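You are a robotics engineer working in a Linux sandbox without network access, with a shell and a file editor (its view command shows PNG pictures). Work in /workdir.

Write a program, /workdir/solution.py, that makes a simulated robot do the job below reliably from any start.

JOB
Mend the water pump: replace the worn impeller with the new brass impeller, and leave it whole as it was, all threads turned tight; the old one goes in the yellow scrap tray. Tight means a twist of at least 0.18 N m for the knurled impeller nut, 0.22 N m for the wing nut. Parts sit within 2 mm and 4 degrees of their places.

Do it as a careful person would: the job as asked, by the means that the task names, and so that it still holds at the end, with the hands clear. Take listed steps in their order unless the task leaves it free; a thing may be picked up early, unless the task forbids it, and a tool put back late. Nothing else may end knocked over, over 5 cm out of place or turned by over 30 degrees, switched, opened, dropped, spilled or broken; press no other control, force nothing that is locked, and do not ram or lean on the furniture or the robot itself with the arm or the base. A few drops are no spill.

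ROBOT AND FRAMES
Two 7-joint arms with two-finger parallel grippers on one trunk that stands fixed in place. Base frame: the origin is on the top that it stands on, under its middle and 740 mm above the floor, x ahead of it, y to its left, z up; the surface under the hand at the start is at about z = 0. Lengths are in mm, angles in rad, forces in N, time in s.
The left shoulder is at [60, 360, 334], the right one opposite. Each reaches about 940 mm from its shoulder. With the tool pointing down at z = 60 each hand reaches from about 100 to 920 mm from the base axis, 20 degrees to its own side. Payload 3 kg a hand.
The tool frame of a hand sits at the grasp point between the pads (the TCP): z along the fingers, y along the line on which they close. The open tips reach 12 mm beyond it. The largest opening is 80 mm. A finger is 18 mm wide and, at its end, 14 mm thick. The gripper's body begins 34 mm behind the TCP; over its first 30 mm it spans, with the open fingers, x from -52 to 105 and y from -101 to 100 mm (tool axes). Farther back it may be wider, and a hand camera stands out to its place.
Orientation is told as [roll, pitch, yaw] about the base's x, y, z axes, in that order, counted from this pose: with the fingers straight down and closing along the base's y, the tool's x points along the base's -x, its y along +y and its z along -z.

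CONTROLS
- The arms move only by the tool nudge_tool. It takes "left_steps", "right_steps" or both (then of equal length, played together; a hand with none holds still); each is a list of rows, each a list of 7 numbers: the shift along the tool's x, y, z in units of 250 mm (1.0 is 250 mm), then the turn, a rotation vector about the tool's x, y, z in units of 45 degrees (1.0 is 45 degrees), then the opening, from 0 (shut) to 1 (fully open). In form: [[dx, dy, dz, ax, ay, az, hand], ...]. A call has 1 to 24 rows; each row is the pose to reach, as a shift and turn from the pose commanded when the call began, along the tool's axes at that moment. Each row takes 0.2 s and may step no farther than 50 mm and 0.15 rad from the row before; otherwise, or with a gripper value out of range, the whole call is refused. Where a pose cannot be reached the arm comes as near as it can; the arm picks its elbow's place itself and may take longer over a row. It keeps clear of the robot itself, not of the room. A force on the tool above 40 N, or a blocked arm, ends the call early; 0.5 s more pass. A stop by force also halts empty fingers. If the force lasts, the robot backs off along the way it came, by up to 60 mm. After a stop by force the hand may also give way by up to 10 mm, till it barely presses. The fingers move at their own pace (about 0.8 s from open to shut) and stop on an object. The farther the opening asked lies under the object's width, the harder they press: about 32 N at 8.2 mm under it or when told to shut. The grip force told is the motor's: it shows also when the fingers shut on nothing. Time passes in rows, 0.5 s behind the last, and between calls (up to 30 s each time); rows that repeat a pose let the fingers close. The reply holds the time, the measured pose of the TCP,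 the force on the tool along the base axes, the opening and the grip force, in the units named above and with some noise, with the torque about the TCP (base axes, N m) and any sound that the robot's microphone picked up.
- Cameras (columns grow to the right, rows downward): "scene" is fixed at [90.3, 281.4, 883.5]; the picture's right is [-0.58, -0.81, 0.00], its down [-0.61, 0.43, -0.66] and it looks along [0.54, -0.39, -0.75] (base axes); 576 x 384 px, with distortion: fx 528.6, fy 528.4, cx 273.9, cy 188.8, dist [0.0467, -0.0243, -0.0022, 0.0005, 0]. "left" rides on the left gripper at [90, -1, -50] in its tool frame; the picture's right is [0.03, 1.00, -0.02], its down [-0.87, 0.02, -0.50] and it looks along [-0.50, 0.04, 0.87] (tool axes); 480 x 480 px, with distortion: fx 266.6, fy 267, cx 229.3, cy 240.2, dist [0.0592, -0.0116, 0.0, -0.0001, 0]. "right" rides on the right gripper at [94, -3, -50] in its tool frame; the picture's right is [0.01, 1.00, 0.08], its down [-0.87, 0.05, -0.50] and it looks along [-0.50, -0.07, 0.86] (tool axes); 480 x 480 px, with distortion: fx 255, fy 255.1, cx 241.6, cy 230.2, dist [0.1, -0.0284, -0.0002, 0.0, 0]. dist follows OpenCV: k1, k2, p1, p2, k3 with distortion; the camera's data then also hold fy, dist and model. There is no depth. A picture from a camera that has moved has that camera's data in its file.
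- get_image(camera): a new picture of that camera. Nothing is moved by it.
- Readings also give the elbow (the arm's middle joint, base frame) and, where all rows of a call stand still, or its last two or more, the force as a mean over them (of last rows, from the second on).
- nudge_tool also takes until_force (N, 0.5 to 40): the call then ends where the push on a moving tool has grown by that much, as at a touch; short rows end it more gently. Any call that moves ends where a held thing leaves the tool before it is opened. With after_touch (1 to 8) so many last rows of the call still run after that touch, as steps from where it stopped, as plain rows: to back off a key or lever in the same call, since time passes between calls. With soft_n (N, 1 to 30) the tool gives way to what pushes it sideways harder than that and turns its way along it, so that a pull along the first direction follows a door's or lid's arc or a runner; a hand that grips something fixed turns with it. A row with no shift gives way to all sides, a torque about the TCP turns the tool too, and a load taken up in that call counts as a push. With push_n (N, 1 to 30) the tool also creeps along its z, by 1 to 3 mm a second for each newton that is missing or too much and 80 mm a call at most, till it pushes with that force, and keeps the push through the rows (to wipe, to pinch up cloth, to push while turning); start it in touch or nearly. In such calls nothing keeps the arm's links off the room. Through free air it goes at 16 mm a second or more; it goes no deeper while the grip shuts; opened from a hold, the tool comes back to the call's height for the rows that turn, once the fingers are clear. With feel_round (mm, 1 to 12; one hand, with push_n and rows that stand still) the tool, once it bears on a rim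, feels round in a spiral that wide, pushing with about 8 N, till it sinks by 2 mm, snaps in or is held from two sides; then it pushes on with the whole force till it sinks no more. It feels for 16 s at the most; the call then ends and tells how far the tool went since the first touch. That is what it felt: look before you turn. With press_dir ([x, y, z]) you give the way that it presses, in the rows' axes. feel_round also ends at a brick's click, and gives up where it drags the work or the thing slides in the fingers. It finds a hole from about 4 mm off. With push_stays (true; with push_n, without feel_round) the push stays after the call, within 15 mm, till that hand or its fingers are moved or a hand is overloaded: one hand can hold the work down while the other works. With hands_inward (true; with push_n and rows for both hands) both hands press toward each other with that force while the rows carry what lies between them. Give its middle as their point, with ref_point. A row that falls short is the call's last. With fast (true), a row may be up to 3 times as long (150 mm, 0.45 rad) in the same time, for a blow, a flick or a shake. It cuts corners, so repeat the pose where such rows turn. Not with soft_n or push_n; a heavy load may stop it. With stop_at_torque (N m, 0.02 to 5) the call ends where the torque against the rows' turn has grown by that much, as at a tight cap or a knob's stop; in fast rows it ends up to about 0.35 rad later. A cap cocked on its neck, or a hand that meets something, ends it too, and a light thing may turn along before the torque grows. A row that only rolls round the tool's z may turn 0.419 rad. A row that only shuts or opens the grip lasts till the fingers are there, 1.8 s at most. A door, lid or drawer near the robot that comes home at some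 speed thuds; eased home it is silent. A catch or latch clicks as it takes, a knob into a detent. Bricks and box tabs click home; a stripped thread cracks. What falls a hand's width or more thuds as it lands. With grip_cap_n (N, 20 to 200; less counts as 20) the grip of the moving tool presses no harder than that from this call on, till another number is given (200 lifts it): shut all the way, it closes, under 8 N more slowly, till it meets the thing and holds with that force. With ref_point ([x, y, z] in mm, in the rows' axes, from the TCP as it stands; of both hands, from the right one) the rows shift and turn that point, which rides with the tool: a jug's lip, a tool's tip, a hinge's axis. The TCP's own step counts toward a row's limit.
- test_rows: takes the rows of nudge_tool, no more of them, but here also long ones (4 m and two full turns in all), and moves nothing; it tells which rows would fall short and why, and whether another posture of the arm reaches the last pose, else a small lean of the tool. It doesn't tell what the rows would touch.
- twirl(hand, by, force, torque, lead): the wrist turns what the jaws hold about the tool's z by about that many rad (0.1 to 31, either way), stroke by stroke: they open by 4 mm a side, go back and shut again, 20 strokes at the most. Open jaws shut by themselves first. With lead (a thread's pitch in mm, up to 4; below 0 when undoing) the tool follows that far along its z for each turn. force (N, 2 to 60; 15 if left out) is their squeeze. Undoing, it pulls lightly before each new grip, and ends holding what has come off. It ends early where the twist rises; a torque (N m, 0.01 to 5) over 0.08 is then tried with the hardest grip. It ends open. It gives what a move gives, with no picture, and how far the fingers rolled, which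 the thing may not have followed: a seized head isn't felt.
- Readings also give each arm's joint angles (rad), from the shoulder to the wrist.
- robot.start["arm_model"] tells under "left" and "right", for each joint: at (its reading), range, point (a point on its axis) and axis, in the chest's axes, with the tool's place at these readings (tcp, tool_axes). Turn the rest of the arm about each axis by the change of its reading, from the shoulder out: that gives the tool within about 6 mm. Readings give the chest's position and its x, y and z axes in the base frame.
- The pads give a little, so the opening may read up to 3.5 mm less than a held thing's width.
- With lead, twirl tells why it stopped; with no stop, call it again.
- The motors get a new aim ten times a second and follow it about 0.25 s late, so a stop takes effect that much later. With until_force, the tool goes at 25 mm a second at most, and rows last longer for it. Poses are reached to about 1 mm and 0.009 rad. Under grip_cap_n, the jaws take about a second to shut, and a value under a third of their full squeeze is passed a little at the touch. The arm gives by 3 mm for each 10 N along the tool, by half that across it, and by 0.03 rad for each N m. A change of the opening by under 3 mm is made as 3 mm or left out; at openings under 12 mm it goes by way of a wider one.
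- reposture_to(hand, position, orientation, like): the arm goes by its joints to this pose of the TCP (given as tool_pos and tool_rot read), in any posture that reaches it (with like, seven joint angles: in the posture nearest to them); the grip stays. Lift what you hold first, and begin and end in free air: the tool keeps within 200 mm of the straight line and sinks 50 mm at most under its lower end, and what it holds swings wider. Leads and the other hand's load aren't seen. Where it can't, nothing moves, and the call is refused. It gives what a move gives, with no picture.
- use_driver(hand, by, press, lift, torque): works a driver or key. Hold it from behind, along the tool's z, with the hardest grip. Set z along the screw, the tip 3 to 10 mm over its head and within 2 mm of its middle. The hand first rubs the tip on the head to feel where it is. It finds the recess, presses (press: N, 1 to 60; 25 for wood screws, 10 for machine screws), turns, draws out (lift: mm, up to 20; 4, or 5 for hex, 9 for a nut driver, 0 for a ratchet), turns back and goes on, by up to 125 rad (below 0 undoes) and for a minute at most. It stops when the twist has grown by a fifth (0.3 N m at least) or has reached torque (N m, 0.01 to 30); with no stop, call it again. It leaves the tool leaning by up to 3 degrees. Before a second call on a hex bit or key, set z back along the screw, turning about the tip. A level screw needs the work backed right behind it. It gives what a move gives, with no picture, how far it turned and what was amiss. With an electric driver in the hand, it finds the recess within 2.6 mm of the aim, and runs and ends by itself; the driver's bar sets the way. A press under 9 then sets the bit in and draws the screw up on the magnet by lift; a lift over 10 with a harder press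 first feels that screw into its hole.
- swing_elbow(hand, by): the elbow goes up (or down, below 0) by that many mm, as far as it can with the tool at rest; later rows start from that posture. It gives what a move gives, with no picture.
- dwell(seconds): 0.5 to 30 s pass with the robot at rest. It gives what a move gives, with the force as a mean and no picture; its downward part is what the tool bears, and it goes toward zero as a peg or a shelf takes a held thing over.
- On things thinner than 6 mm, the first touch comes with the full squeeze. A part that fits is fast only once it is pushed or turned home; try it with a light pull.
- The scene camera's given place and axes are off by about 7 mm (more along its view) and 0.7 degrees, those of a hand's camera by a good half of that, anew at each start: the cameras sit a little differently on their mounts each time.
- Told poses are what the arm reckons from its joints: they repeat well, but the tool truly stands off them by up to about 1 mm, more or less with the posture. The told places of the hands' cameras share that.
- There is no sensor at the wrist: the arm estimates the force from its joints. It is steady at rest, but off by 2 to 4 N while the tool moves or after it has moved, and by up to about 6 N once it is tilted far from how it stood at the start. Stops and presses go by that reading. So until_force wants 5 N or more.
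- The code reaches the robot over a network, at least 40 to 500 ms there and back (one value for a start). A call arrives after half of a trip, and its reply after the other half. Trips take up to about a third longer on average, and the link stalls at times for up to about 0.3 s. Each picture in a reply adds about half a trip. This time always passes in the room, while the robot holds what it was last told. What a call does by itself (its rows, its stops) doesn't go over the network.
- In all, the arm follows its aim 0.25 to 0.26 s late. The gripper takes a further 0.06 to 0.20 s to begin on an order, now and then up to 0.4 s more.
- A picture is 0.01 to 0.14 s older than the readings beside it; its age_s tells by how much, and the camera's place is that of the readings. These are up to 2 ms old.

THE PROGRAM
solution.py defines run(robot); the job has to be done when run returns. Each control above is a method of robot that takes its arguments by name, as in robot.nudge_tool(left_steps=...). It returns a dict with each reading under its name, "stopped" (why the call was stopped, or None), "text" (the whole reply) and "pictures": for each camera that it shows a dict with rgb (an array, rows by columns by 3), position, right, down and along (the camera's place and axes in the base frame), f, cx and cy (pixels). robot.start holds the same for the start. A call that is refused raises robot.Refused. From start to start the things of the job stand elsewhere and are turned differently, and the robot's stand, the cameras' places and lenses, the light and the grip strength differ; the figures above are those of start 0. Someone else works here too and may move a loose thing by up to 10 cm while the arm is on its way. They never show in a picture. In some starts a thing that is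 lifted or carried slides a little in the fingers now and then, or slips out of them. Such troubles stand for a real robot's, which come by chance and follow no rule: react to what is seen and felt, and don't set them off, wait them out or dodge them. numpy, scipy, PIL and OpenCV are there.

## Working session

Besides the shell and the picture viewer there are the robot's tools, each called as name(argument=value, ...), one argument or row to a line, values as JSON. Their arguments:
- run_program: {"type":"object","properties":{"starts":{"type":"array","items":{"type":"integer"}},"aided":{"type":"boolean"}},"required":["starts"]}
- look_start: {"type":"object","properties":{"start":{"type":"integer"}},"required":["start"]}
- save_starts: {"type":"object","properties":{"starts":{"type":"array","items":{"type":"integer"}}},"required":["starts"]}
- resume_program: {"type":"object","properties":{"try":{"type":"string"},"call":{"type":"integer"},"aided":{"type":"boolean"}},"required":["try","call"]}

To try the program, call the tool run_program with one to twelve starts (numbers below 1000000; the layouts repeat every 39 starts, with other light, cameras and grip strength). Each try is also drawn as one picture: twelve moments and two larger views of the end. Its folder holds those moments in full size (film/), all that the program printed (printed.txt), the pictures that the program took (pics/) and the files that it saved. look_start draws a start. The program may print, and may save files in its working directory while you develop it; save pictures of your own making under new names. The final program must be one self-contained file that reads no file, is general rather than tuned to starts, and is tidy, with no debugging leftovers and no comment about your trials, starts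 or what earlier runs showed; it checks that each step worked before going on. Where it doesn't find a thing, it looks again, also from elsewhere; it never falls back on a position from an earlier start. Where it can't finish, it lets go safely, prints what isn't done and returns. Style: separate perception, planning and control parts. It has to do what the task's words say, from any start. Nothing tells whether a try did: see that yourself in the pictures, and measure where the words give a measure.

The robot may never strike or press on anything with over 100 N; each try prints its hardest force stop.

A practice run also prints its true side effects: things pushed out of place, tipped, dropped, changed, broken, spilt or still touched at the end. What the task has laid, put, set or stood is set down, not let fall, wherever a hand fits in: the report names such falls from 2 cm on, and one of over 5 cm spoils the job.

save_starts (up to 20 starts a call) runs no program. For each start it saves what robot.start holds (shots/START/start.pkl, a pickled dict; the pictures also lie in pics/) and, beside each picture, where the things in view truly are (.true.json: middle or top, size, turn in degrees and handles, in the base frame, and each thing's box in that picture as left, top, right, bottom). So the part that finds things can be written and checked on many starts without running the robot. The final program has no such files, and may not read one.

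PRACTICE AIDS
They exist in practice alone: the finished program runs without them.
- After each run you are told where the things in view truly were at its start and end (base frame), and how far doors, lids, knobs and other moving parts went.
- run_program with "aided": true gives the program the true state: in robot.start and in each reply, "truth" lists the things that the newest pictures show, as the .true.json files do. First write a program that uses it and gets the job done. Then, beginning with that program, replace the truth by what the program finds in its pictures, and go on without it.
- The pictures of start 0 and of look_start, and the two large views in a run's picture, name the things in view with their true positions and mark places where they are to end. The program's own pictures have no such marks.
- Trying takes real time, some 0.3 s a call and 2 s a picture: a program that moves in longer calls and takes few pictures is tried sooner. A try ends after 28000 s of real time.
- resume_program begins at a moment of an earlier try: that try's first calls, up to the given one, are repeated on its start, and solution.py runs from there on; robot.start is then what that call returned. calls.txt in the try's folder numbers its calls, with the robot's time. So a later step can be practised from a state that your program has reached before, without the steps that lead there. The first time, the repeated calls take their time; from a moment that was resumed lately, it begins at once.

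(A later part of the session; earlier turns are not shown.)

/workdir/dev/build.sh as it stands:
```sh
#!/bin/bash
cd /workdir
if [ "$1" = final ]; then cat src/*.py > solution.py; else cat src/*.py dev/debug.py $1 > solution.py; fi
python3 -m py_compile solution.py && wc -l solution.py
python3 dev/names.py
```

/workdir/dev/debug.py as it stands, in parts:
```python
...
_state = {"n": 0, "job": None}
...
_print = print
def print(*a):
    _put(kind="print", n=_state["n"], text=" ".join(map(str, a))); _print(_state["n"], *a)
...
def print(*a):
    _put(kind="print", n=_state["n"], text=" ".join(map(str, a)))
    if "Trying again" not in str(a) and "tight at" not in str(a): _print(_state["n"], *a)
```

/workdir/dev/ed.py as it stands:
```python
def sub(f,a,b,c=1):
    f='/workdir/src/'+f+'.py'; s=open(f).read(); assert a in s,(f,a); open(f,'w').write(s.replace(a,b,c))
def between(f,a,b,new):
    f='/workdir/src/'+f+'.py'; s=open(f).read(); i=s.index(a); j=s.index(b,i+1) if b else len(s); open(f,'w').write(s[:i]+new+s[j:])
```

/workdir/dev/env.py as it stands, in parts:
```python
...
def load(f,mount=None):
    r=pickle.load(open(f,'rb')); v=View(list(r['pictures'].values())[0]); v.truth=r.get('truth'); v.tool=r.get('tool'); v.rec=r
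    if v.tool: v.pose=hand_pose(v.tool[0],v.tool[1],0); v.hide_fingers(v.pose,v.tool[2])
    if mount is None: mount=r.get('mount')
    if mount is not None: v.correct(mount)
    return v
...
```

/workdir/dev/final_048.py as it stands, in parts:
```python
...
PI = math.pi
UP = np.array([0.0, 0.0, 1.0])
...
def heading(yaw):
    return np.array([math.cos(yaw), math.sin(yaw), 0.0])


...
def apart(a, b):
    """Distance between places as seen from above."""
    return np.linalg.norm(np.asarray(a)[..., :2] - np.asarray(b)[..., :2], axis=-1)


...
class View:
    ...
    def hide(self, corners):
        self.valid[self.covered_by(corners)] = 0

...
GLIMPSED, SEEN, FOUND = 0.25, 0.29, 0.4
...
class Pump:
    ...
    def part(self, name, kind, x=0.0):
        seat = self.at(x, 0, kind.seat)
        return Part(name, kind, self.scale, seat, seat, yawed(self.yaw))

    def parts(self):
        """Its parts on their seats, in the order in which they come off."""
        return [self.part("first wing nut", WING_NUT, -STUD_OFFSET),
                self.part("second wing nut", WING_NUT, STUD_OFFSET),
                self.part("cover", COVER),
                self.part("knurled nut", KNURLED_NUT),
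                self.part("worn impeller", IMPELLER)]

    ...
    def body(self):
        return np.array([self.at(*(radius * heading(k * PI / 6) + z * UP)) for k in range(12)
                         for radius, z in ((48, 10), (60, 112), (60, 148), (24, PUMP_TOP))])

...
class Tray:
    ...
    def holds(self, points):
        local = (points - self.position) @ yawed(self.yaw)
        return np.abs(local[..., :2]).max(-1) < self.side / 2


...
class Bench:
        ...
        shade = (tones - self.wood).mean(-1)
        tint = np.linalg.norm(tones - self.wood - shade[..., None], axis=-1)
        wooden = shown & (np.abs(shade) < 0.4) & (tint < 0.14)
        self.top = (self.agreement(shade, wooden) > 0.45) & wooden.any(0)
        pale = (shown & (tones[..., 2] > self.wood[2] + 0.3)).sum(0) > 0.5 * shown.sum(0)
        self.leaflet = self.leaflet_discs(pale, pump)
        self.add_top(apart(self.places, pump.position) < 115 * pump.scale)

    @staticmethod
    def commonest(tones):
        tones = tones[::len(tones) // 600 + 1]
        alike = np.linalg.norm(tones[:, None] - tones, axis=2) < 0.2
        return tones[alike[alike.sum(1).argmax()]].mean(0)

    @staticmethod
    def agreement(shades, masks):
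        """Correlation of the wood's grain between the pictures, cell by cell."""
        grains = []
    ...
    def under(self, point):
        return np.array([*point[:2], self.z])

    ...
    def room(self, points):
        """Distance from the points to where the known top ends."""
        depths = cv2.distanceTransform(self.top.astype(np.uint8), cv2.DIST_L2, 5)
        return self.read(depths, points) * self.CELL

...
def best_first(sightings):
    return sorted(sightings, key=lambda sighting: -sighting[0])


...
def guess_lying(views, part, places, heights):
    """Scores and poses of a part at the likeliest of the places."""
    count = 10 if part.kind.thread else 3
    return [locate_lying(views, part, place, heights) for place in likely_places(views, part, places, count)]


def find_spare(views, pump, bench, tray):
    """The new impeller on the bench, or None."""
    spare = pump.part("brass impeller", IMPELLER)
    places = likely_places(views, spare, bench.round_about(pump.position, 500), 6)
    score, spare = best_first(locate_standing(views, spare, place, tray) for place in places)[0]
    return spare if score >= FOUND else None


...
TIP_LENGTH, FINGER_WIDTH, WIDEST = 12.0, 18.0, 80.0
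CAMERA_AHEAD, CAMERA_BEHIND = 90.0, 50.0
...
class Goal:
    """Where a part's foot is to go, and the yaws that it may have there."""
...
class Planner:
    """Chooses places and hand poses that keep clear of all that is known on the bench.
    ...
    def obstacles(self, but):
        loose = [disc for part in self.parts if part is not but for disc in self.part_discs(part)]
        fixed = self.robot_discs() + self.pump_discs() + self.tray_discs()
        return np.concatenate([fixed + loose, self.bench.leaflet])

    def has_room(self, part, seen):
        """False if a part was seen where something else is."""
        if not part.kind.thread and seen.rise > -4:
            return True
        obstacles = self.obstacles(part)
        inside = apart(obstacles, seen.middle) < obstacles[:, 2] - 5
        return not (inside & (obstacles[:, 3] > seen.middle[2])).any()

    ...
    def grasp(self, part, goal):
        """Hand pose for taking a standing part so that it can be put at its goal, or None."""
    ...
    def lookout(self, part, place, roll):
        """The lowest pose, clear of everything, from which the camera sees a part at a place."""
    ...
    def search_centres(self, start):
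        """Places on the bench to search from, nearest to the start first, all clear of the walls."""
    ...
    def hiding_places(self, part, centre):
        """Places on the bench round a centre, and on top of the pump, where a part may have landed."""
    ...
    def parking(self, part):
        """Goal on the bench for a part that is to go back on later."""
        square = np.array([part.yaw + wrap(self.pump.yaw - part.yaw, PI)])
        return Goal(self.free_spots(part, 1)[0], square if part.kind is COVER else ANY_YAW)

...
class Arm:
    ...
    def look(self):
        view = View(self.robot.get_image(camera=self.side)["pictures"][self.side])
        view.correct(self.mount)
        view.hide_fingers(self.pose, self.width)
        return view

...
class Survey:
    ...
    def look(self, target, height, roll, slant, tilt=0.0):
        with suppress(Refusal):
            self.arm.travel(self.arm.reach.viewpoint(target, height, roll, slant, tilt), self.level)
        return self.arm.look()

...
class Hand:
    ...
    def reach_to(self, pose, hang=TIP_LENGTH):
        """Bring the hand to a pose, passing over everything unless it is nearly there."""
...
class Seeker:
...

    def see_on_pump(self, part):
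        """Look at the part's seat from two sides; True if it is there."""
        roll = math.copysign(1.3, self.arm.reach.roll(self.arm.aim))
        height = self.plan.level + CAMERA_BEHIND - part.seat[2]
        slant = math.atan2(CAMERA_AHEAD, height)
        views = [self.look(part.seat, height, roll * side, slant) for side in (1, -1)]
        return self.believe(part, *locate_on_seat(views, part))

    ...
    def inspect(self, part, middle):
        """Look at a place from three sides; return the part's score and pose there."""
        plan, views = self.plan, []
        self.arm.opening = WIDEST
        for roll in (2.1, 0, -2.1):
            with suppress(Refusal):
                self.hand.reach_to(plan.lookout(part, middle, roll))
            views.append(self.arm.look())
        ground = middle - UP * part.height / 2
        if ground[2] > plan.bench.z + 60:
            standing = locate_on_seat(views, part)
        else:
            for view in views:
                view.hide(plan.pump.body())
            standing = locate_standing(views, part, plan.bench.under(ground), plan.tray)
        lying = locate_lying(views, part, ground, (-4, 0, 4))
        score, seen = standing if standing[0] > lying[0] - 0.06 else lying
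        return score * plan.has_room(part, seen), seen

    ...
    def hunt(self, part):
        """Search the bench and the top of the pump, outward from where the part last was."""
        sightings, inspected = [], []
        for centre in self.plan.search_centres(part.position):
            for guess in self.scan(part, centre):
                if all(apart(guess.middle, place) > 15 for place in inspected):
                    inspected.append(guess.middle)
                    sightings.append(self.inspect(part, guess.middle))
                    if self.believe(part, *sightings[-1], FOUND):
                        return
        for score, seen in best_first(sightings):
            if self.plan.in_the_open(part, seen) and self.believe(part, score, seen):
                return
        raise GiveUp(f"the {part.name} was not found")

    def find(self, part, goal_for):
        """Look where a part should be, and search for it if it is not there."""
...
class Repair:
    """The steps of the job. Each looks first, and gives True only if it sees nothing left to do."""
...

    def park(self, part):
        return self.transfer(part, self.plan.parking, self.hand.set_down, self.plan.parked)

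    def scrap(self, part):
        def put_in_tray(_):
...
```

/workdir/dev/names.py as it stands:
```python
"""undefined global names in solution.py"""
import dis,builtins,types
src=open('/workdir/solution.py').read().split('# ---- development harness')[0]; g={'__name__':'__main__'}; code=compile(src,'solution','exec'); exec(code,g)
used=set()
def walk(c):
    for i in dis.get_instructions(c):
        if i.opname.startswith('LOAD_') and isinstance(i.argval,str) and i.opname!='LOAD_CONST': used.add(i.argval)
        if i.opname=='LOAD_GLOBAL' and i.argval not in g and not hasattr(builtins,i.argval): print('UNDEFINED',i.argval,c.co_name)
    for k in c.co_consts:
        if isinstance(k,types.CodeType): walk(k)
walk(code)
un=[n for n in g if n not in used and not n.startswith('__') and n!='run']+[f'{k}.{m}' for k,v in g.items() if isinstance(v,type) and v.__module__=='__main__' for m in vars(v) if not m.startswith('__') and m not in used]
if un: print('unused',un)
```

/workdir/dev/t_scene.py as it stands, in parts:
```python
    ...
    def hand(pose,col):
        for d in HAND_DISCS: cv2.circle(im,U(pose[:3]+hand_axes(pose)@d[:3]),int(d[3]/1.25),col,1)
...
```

run_program(
  starts=[236,237,238],
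)

```text
start 236: the program ran to its end; ended at 1340 s after 753 calls; force stops 0; side effects: none; picture: runs/052_start236/film.png
truly, at the start (base frame, mm): new brass impeller middle [663.0, 116.0, 3.0], turned 20.0 degrees; pump inlet cover middle [722.0, -37.0, 147.0], turned -172.0 degrees; knurled impeller nut middle [722.0, -37.0, 148.0], turned -99.0 degrees; wing nut middle [787.0, -28.0, 145.0], turned -142.0 degrees; wing nut middle [656.0, -46.0, 145.0], turned 37.0 degrees; pan top [437.0, -224.0, -6.0], turned -147.0 degrees; yellow scrap tray middle [437.0, -224.0, 6.0], turned -147.0 degrees
truly, at the end (base frame, mm): new brass impeller middle [722.0, -38.0, 125.0], turned 8.0 degrees; pump inlet cover middle [721.0, -37.0, 147.0], turned -172.0 degrees; knurled impeller nut middle [722.0, -37.0, 147.0], turned -32.0 degrees; wing nut middle [787.0, -28.0, 144.0], turned -41.0 degrees; wing nut middle [656.0, -46.0, 144.0], turned 85.0 degrees; worn impeller middle [437.0, -226.0, 7.0], turned -167.0 degrees; pan top [437.0, -224.0, -6.0], turned -147.0 degrees; yellow scrap tray middle [437.0, -224.0, 6.0], turned -147.0 degrees
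The knurled nut is tight at 0.24 N m.
The first wing nut is tight at 0.79 N m.
The second wing nut is tight at 0.86 N m.
The pump is mended.

start 237: the program ran to its end; ended at 1471 s after 796 calls; force stops 0; side effects: none; picture: runs/052_start237/film.png
truly, at the start (base frame, mm): new brass impeller middle [769.0, 87.0, 6.0], turned -75.0 degrees; pump inlet cover middle [719.0, -71.0, 158.0], turned -168.0 degrees; knurled impeller nut middle [719.0, -71.0, 159.0], turned -59.0 degrees; wing nut middle [787.0, -56.0, 156.0], turned 120.0 degrees; wing nut middle [651.0, -86.0, 155.0], turned -167.0 degrees; pan top [434.0, -82.0, -4.0], turned 149.0 degrees; leaflet middle [798.0, -276.0, 119.0], turned -174.0 degrees
truly, at the end (base frame, mm): new brass impeller middle [719.0, -72.0, 134.0], turned -168.0 degrees; pump inlet cover middle [719.0, -72.0, 158.0], turned -168.0 degrees; knurled impeller nut middle [719.0, -71.0, 158.0], turned -36.0 degrees; wing nut middle [787.0, -56.0, 154.0], turned 147.0 degrees; wing nut middle [651.0, -86.0, 154.0], turned 104.0 degrees; worn impeller middle [434.0, -83.0, 10.0], turned -135.0 degrees; pan top [434.0, -82.0, -4.0], turned 149.0 degrees; yellow scrap tray middle [434.0, -82.0, 7.0], turned 149.0 degrees
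The knurled nut is tight at 0.25 N m.
The first wing nut is tight at 0.73 N m.
The second wing nut is tight at 0.56 N m.
The pump is mended.

start 238: the program ran to its end; ended at 1430 s after 749 calls; force stops 0; side effects: none; picture: runs/052_start238/film.png
truly, at the start (base frame, mm): new brass impeller middle [359.0, -50.0, 13.0], turned -98.0 degrees; pump inlet cover middle [685.0, -92.0, 175.0], turned -171.0 degrees; knurled impeller nut middle [685.0, -92.0, 175.0], turned 10.0 degrees; wing nut middle [759.0, -81.0, 173.0], turned 72.0 degrees; wing nut middle [612.0, -103.0, 171.0], turned -171.0 degrees; pan top [416.0, -203.0, 2.0], turned -175.0 degrees; yellow scrap tray middle [416.0, -203.0, 13.0], turned -175.0 degrees; leaflet middle [793.0, -323.0, 138.0], turned -169.0 degrees
truly, at the end (base frame, mm): new brass impeller middle [685.0, -92.0, 149.0], turned -111.0 degrees; pump inlet cover middle [686.0, -92.0, 175.0], turned -171.0 degrees; knurled impeller nut middle [685.0, -92.0, 174.0], turned -60.0 degrees; wing nut middle [759.0, -81.0, 171.0], turned 141.0 degrees; wing nut middle [612.0, -103.0, 171.0], turned 163.0 degrees; worn impeller middle [415.0, -204.0, 17.0], turned 165.0 degrees; pan top [416.0, -203.0, 2.0], turned -175.0 degrees; yellow scrap tray middle [416.0, -203.0, 13.0], turned -175.0 degrees; leaflet middle [793.0, -323.0, 138.0], turned -169.0 degrees
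The knurled nut is tight at 0.31 N m.
The first wing nut is tight at 0.80 N m.
The second wing nut is tight at 0.94 N m.
The pump is mended.
```

```bash
cd /workdir/dev
python inside.py 051 "{224:(648,-254,181),225:(768,289,167),226:(712,-7,170),227:(183,42,153),228:(624,-244,155),229:(725,-21,176),230:(643,-222,167),231:(662,-223,168),232:(621,-195,170),233:(643,-246,166),234:(705,-5,158),235:(704,-174,171)}"
python inside.py 052 "{236:(722,-37,147),237:(719,-71,158),238:(685,-92,175)}"
python - <<'E'
import cv2,numpy as np,json,glob
cv2.imwrite('a.png',cv2.resize(np.vstack([cv2.imread('inside_051.png'),cv2.imread('inside_052.png')]),(1040,1040),interpolation=cv2.INTER_AREA))
run='051_start227'
L=[l.split() for l in open(f'../runs/{run}/calls.txt')]
P=sorted([f for f in glob.glob(f'../runs/{run}/pics/*.json') if '/000_' not in f],key=lambda f:int(f.split('/')[-1].split('_')[0]))
G=[l for l in L if l[3]=='get_image']; last=0; out=[]
for g,p in zip(G,P):
    c=json.load(open(p)); out.append(f"{g[0]}(+{int(g[0])-last}) {p.split('/')[-1][:-5]} {[round(x) for x in c['position']]}"); last=int(g[0])
print(len(out))
for i in range(9,min(len(out),54),3): print(' | '.join(out[i:i+3]))
E
```

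```text
118
26(+4) 031_right [164, -27, 295] | 30(+4) 036_right [107, 54, 269] | 34(+4) 041_right [107, -82, 293]
38(+4) 046_right [261, -13, 293] | 80(+42) 103_right [108, -82, 292] | 84(+4) 107_right [262, -13, 293]
99(+15) 125_right [348, -464, 74] | 108(+9) 135_right [348, -464, 112] | 112(+4) 139_right [278, 126, 293]
116(+4) 144_right [128, 49, 292] | 166(+50) 201_right [128, 48, 292] | 170(+4) 205_right [278, 126, 292]
184(+14) 221_right [304, -164, 73] | 193(+9) 230_right [305, -163, 111] | 197(+4) 234_right [270, 56, 292]
201(+4) 239_right [118, -17, 292] | 215(+14) 254_right [198, 196, 123] | 224(+9) 263_right [198, 196, 190]
228(+4) 268_right [119, -17, 293] | 232(+4) 272_right [270, 57, 292] | 287(+55) 331_right [270, 57, 293]
291(+4) 335_right [118, -17, 292] | 306(+15) 351_right [322, -339, 75] | 315(+9) 360_right [320, -338, 108]
319(+4) 364_right [118, -17, 293] | 323(+4) 369_right [270, 57, 293] | 337(+14) 383_right [206, -250, 345]
340(+3) 386_right [267, -266, 345] | 345(+5) 392_right [196, -258, 118] | 354(+9) 401_right [196, -257, 159]
370(+16) 421_right [14, -209, 160] | 383(+13) 434_right [221, -10, 280] | 395(+12) 447_right [269, 57, 293]
399(+4) 451_right [119, -18, 292] | 405(+6) 457_right [338, -354, 109] | 409(+4) 461_right [88, 66, 323]
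411(+2) 463_right [167, -72, 323] | 413(+2) 465_right [313, -8, 323] | 415(+2) 467_right [263, 144, 323]
418(+3) 471_right [369, -173, 264] | 422(+4) 475_right [283, -267, 222] | 426(+4) 479_right [246, -146, 297]
433(+7) 486_right [192, 93, 251] | 440(+7) 494_right [191, -32, 251] | 447(+7) 501_right [83, 33, 251]
```

View /workdir/dev/a.png

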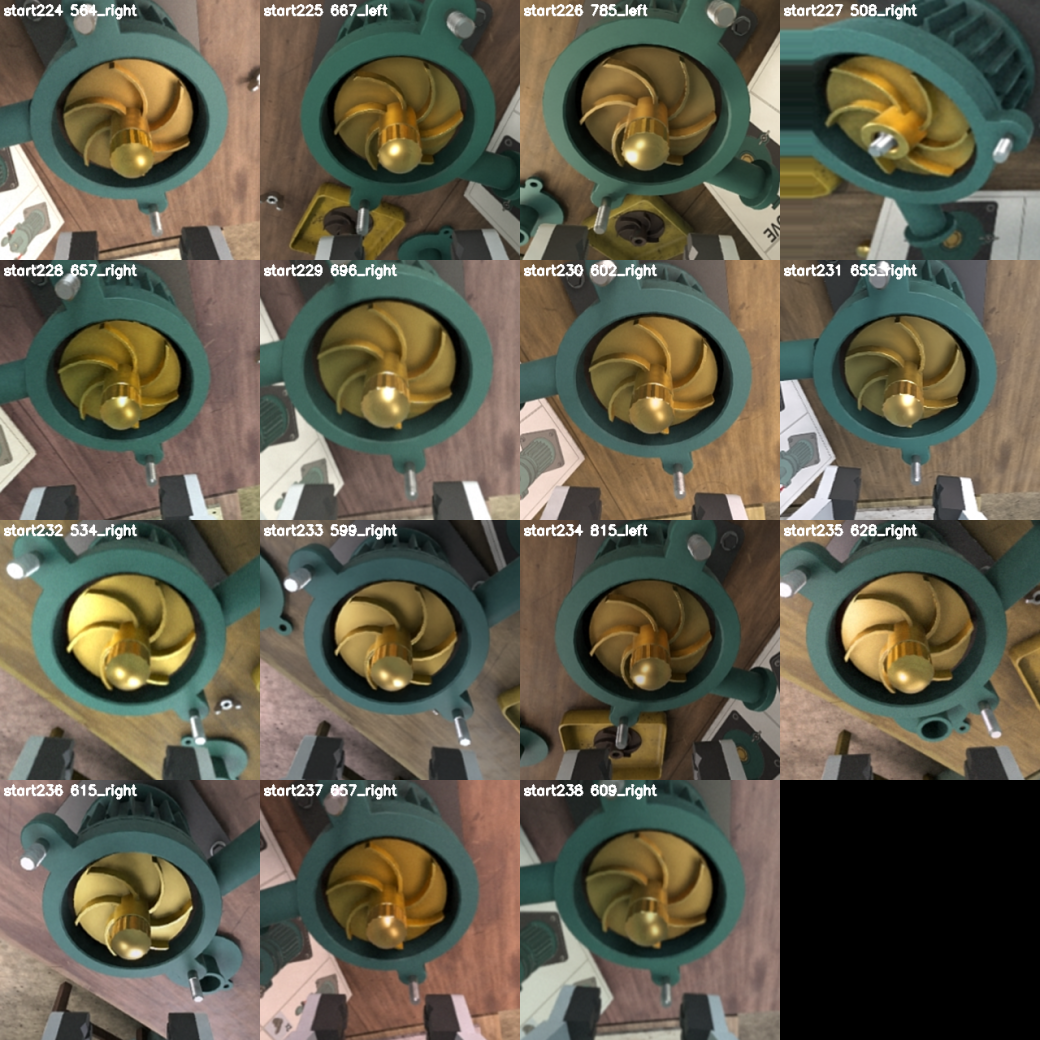

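View /workdir/runs/051_start227/film.png

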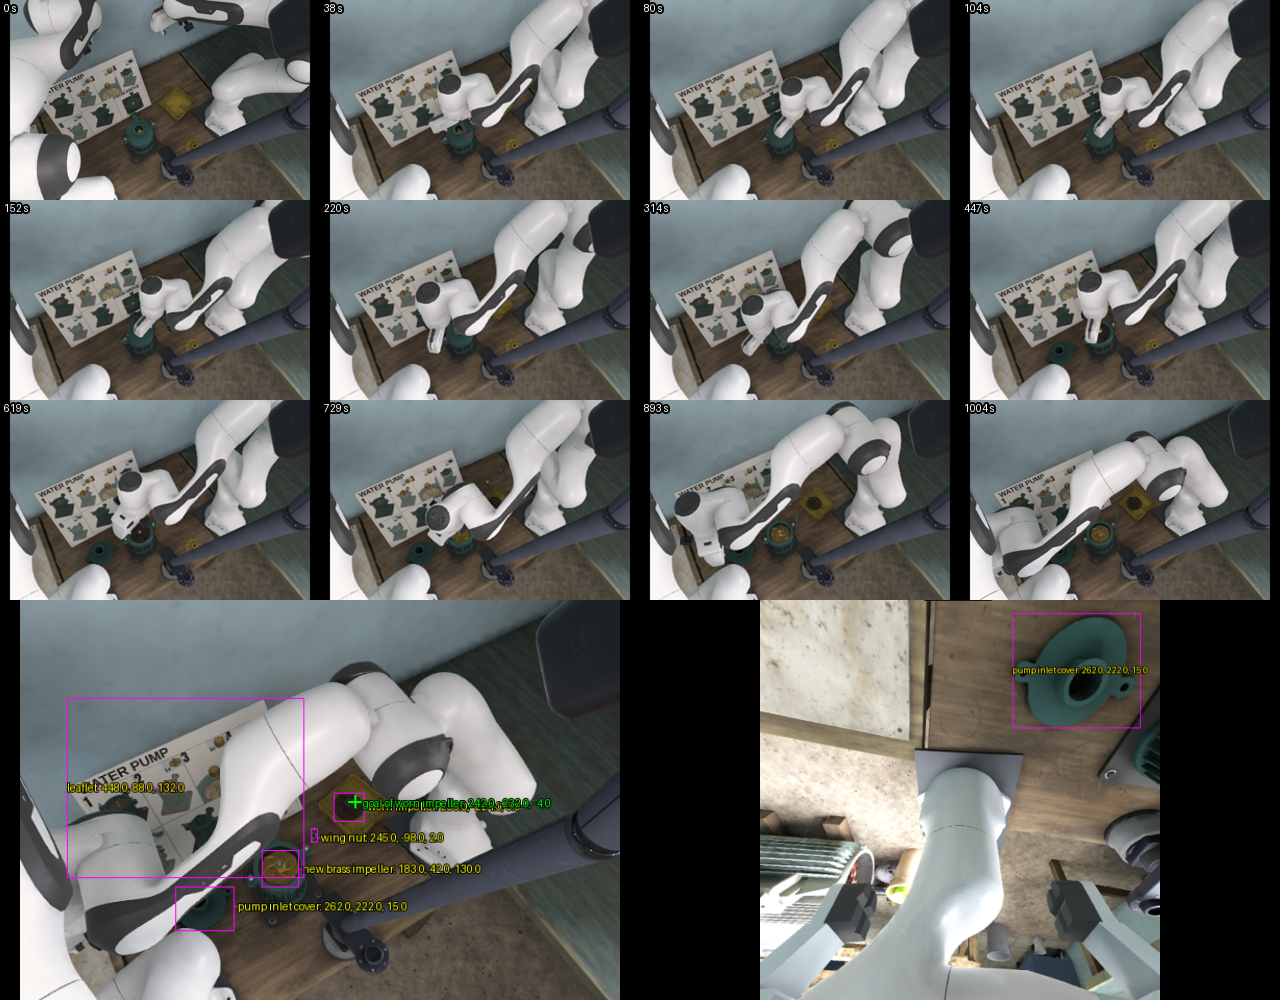

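```bash
cd /workdir/dev; python - <<'E'
import cv2,numpy as np,json,glob
run='051_start227'
P=sorted([f for f in glob.glob(f'../runs/{run}/pics/*.json') if '/000_' not in f],key=lambda f:int(f.split('/')[-1].split('_')[0]))
out=[f"{p.split('/')[-1][:3]} {[round(x) for x in json.load(open(p))['position']]}" for p in P[54:]]
for i in range(0,len(out),6): print(' | '.join(out[i:i+6]))
def t(n):
    im=cv2.resize(cv2.imread(f'../runs/{run}/pics/{n}_right.png'),(340,340)); cv2.putText(im,f'{n}',(4,18),0,0.6,(0,255,255),2); return im
T=[t(n) for n in ('360','457','461','467','471','475','479',P[-1].split('/')[-1][:3])]
cv2.imwrite('a.png',np.vstack([np.hstack(T[i:i+4]) for i in range(0,8,4)]))
E
python - <<'E'
import pickle,glob
for f in sorted(glob.glob('/workdir/runs/04[4-6]_*/log.pkl')):
    n=int(f.split('start')[1].split('/')[0])
    if n%39==32: print(f)
E
cat t_stray.py | head -30
```

```text
508 [100, 187, 315] | 510 [195, 105, 323] | 512 [336, 181, 322] | 514 [276, 328, 323] | 519 [276, 328, 323] | 524 [297, 346, 317]
529 [303, 303, 311] | 536 [300, 357, 311] | 540 [300, 357, 311] | 544 [300, 357, 311] | 550 [300, 357, 311] | 554 [300, 357, 311]
558 [300, 357, 311] | 564 [300, 357, 311] | 568 [300, 357, 311] | 572 [300, 357, 311] | 578 [300, 357, 311] | 582 [300, 357, 311]
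586 [300, 357, 311] | 592 [300, 357, 311] | 596 [300, 357, 311] | 600 [300, 357, 311] | 606 [300, 357, 311] | 610 [300, 357, 311]
614 [300, 357, 311] | 620 [300, 357, 311] | 624 [300, 357, 311] | 628 [300, 357, 311] | 635 [300, 357, 311] | 639 [300, 357, 311]
643 [300, 357, 311] | 649 [300, 357, 311] | 653 [300, 357, 311] | 657 [300, 357, 311] | 663 [300, 357, 311] | 667 [300, 357, 311]
671 [300, 357, 311] | 677 [300, 357, 311] | 681 [300, 357, 311] | 685 [300, 357, 311] | 691 [300, 357, 311] | 695 [300, 357, 311]
699 [300, 357, 311] | 705 [300, 357, 311] | 709 [300, 357, 311] | 713 [300, 357, 311] | 719 [300, 357, 311] | 723 [300, 357, 311]
727 [300, 357, 311] | 733 [300, 357, 311] | 737 [300, 357, 311] | 741 [300, 357, 311] | 747 [300, 357, 311] | 751 [300, 357, 311]
755 [300, 357, 311] | 761 [300, 357, 311] | 765 [300, 357, 311] | 769 [300, 357, 311] | 776 [300, 357, 311] | 780 [300, 357, 311]
784 [300, 357, 311] | 790 [300, 357, 311] | 794 [300, 357, 311] | 798 [300, 357, 311]
/workdir/runs/044_start149/log.pkl
from env import *
ims=[]; half=int(sys.argv[1])
for i,(d,R,name,V,t) in enumerate(drops()):
    if i%2!=half: continue
    t0=time.time(); pump,m=pump_of(R); c=np.array(t['centre']); part=Part(name,kind_of(name),pump.scale,c,c,np.eye(3))
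    top=grid(pump.position,80*pump.scale,3).reshape(-1,3)
    if 'wing' in name: top=np.concatenate([top[apart(top,pump.position)<78*pump.scale]+z*pump.scale*UP for z in (145,150,156)])
    else: top=np.concatenate([top[apart(top,pump.position)<42*pump.scale]+z*pump.scale*UP for z in (126,131,136)])
    s1=locate_part(V,part,all_stances(part,3),top,3,(3,3,3),8)
    body=np.array([pump.at(*(r*heading(k*PI/6)+z*UP)) for k in range(12) for r,z in ((48,10),(58,112),(58,148),(24,182))])
    for v in V: v.valid[v.covered_by(body)]=0
    g=grid(np.r_[np.mean([v.position for v in V],0)[:2],pump.position[2]],220,3.5).reshape(-1,3)
    busy=np.array([np.where(v.shows(g+9*UP),nearest(blurred(np.linalg.norm(v.grain,axis=2),7),v.project(g+9*UP)),np.nan) for v in V])
    ok=(np.isfinite(busy).sum(0)>=2); b=np.where(ok,np.nanmean(np.where(ok,busy,0),0),0); bt=b[apart(g,c).argmin()]
    g=g[b>.08]
    s2=locate_part(V,part,all_stances(part,3.5),g,3.5,(3,3,3),12)
    s3=locate_part(V,part,all_stances(part,2),grid(c-10*UP,4,2).reshape(-1,3),2,(3,3,3),4) if c[2]<60 else (0,part)
    f=lambda s:'%.2f e%3.0f t%3.0f'%(s[0],np.linalg.norm(s[1].middle-c),np.degrees(s[1].tilt))
    print(d[-2:],name[:5],'z%3.0f t%3.0f'%(c[2],t['tilt']),'| top',f(s1),'| ground',f(s2),'| true',f(s3),'views',sum(v.shows(c) for v in V),'busy %.2f'%bt,len(g),'%.0fs'%(time.time()-t0),flush=True)
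```

View /workdir/dev/a.png

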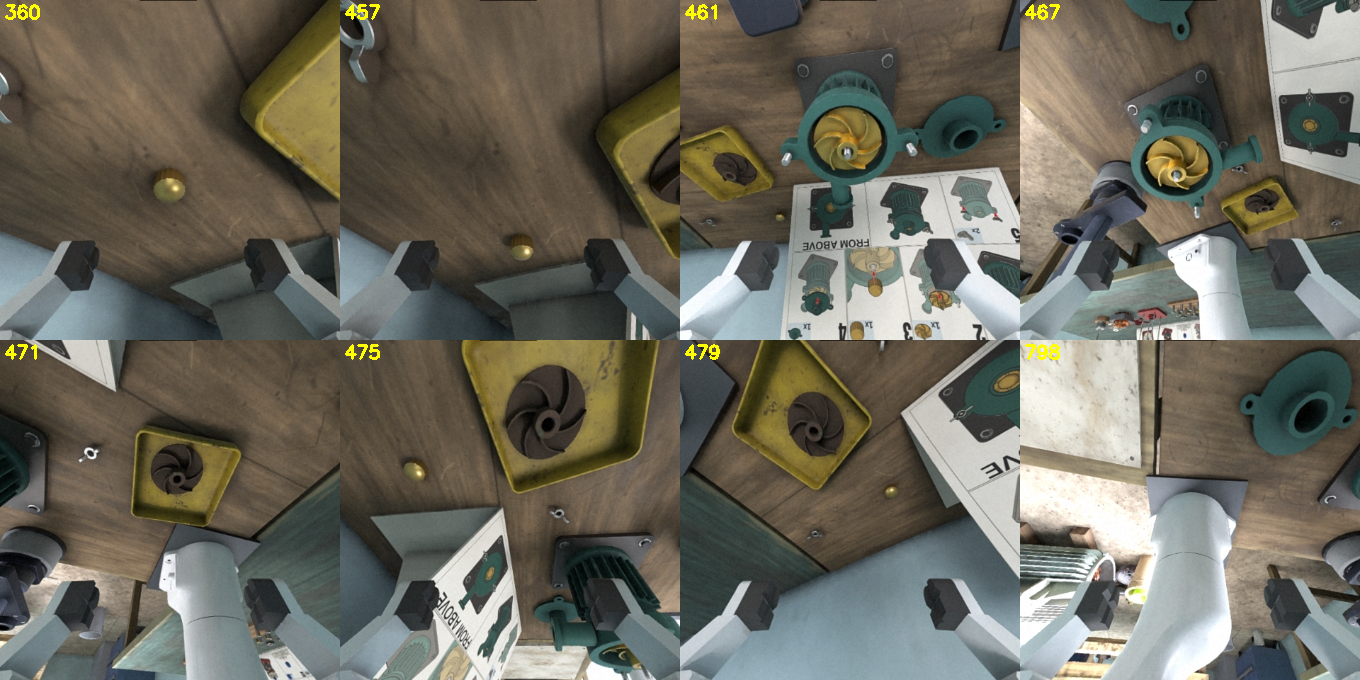

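```bash
cd /workdir/dev; python - <<'E'
import cv2,numpy as np,json,glob
run='051_start228'
L=[l.split() for l in open(f'../runs/{run}/calls.txt')]
P=sorted([f for f in glob.glob(f'../runs/{run}/pics/*.json') if '/000_' not in f],key=lambda f:int(f.split('/')[-1].split('_')[0]))
G=[l for l in L if l[3]=='get_image']; last=0; out=[]; T=[]
for g,p in zip(G,P):
    c=json.load(open(p))
    if c['position'][2]<200 and len(T)<15:
        out.append(f"{g[0]}(+{int(g[0])-last}) {p.split('/')[-1][:3]} {[round(x) for x in c['position']]}")
        im=cv2.resize(cv2.imread(p[:-4]+'png'),(240,240)); cv2.putText(im,p.split('/')[-1][:3],(4,18),0,0.6,(0,255,255),2); T.append(im)
    last=int(g[0])
for i in range(0,len(out),5): print(' | '.join(out[i:i+5]))
cv2.imwrite('a.png',np.vstack([np.hstack(T[i:i+5]) for i in range(0,15,5)]))
E
cat x_drop.py
```

```text
100(+15) 127 [722, -174, 90] | 109(+9) 137 [721, -174, 127] | 258(+15) 301 [714, -138, 80] | 267(+9) 310 [714, -138, 117] | 288(+15) 332 [256, -106, 102]
297(+9) 342 [256, -105, 169] | 401(+22) 452 [388, -164, 77] | 422(+21) 474 [152, -72, 145] | 449(+4) 502 [388, -353, 93] | 458(+9) 511 [388, -352, 136]
463(+5) 516 [484, -55, 131] | 476(+4) 530 [549, -65, 151] | 481(+5) 535 [461, -157, 152] | 486(+5) 540 [426, -34, 151] | 519(+5) 574 [129, -99, 111]

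def _exp(self):
    st=self.arm.robot.start
    rng=np.random.default_rng(int(abs(st['left_tool_pos'][0])*10)+int(st['pictures']['left']['f']*100))
    done=set(); carry=Hand.carry
    def dropping(self,goal,clear):
        part=self.held
        if part.name in done: return carry(self,goal,clear)
        done.add(part.name); arm=self.arm
        share=rng.choice([rng.uniform(0,.15),rng.uniform(.15,1),rng.uniform(.8,1)]) if part.kind.thread else rng.choice([rng.uniform(0,.04),rng.uniform(.6,1)])
        p=changed(arm.aim,z=self.plan.level+max(0,self.hold.position[2]-25)); p[:2]+=share*(goal.position[:2]-p[:2])
        if share>.6 and part.kind.thread: p[3:5]=rng.normal(size=2)*.15
        arm.travel(arm.reach.leaned(p),p[2])
        arm.grip(arm.width+8); _print(part.name[:6],'drop at %.2f'%share,end=' ')
        raise Setback('dropped')
    Hand.carry=dropping
    for _,m,part in self.steps()[:5]:
        try: pursue(partial(m,part),self.hand.recover,tries=10); _print('ok',end='; ')
        except GiveUp as e:
            print('  FAIL',e); self.hand.recover()
            if part.kind is COVER: return
    self.seeker.look(self.plan.pump.position,420,0,0.5)
Repair.run=_exp
```

View /workdir/dev/a.png

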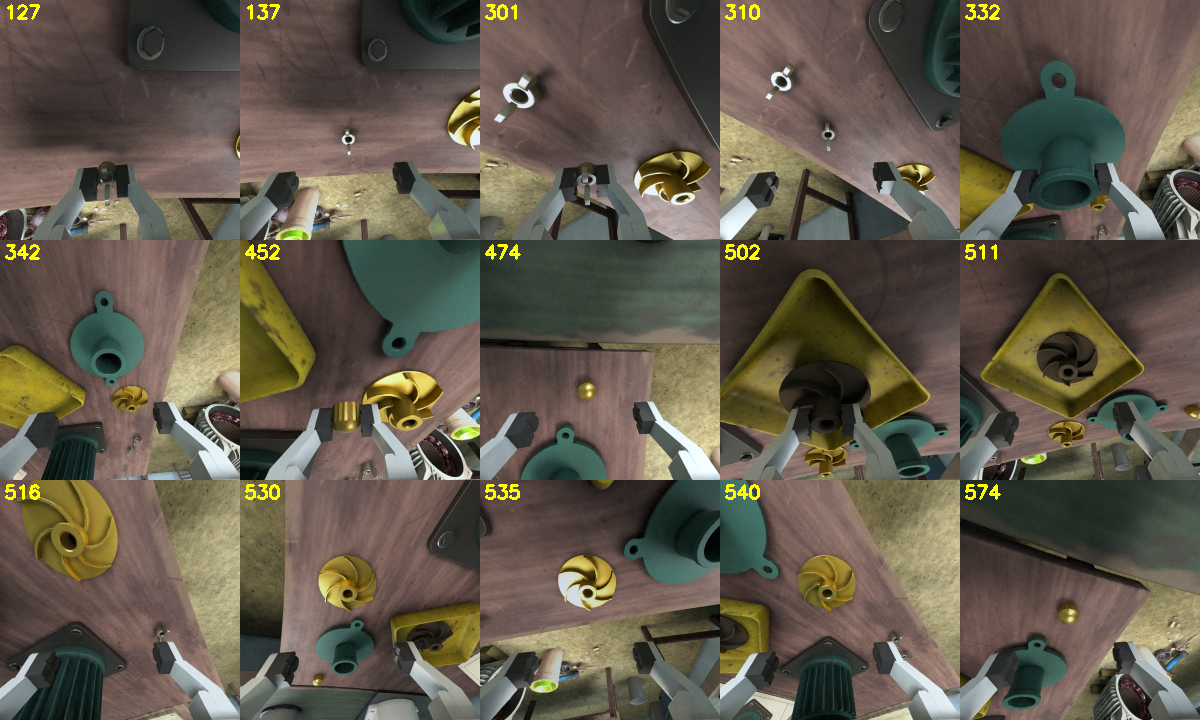

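```bash
cd /workdir/dev; rm -rf src_048; cp -r ../src src_048
python - <<'E'
from ed import *
sub('i_seek','''    @staticmethod
    def believe(''','''    def look_round(self, part, place):
        """Pictures of a place from three sides, as close as suits the part."""
        views, self.arm.opening = [], WIDEST
        for roll in (2.1, 0, -2.1):
            with suppress(Refusal):
                self.hand.reach_to(self.plan.lookout(part, place, roll))
            views.append(self.arm.look())
        return views

    def look_over(self, place):
        """Pictures of a place and its surroundings, from well above the pump."""
        self.arm.opening = WIDEST
        height = self.plan.level + CAMERA_BEHIND + 30 - place[2]
        return [self.look(place, height, roll, 0.35) for roll in np.linspace(-2.2, 2.2, 4)]

    @staticmethod
    def believe(''')
sub('i_seek','''    def see_on_pump(''','''    def see_spot(self, spot):
        """Look at a place before it is used, in case the brass impeller now stands there."""
        plan, spare = self.plan, self.plan.parts[-1]
        seen = find_spare(self.look_round(spare, spot), plan.pump, plan.bench, plan.tray)
        if seen:
            spare.position, spare.axes = seen.position, seen.axes

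    def see_on_pump(''')
between('i_seek','        plan, views = self.plan, []','        ground = middle - UP','''        plan, views = self.plan, self.look_round(part, middle)
''')
between('i_seek','        return score * plan.has_room(part, seen), seen','        for score, seen in best_first(sightings):','''        views_differ = np.ptp([view.position for view in views], axis=0).max() > 70
        return score * (views_differ and plan.has_room(part, seen)), seen

    def scan(self, part, centre, views):
        """The likeliest poses of a part round a place, by the pictures of it."""
        plan = self.plan
        bench, top = plan.hiding_places(part, centre)
        guesses = guess_lying(views, part, top, (-6, 0, 6) if part.kind.thread else range(-18, 19, 6))
        for view in views:
            view.hide(plan.pump.body())
        guesses += guess_lying(views, part, bench, (0,))
        return [guess for score, guess in best_first(guesses)[:5]
                if score > GLIMPSED and plan.has_room(part, guess)]

    def glimpses(self, part):
        """Yield likely poses of a part, looking ever farther from where it last was."""
        start = self.plan.bench.under(part.position)
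        centres = self.plan.search_centres(start)
        if (apart(centres, start) > 100).all():
            yield from self.scan(part, start, self.look_round(part, start))
        for centre in centres:
            yield from self.scan(part, centre, self.look_over(centre))

    def hunt(self, part):
        """Search the bench and the top of the pump, with a close look at each glimpse of the part."""
        sightings, inspected = [], []
        for guess in self.glimpses(part):
            if all(apart(guess.middle, place) > 15 for place in inspected):
                inspected.append(guess.middle)
                sightings.append(self.inspect(part, guess.middle))
                if self.believe(part, *sightings[-1], FOUND):
                    return
''')
sub('k_job','''    def park(self, part):
''','''    def park(self, part):
        if part.on_pump and not self.hand.held:
            self.seeker.see_spot(self.plan.parking(part).position)
''')
E
cat > x_move.py <<'E'

_rng = np.random.default_rng(); _shift = {}; _told = {}; _parking = Planner.parking; _fit = Repair.fit
def _shifted(self, part):
    goal = _parking(self, part)
    if part.name not in _shift:
        _shift[part.name] = np.zeros(3); things = self.obstacles(part); r = part.kind.radius * part.scale
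        for _ in range(300):
            d = _rng.uniform(40, 100) * heading(_rng.uniform(0, 2 * PI)); p = goal.position + d
            if self.bench.room(p) > min(r, 60) + 8 and (apart(things, p) - things[:, 2]).min() > r + 8 and not self.tray.holds(p) and self.grasp(part, Goal(p, goal.yaws)) is not None:
                _shift[part.name] = d; break
        _told[part.name] = goal.position
    return Goal(_told[part.name] + _shift[part.name], goal.yaws) if not self.shunned else goal
Planner.parking = _shifted
def _fit2(self, part):
    if part.name in _told:
        told = _told.pop(part.name); was = part.position.copy(); n = _state["n"]
        if apart(told, was) < 105:
            part.position = np.array([*told[:2], was[2]])
            far = (apart(self.plan.search_centres(told), told) > 100).all()
            self.seeker.find(part, self.plan.seating)
            _print(part.name[:7], 'moved %.0f%s off %.0f calls %d' % (apart(told, was), ' FAR' * bool(far), apart(part.position, was), _state["n"] - n), end='; ')
    return _fit(self, part)
Repair.fit = _fit2
E
./build.sh dev/x_move.py; awk 'length>110' ../src/*.py
```

```text
2137 solution.py
```

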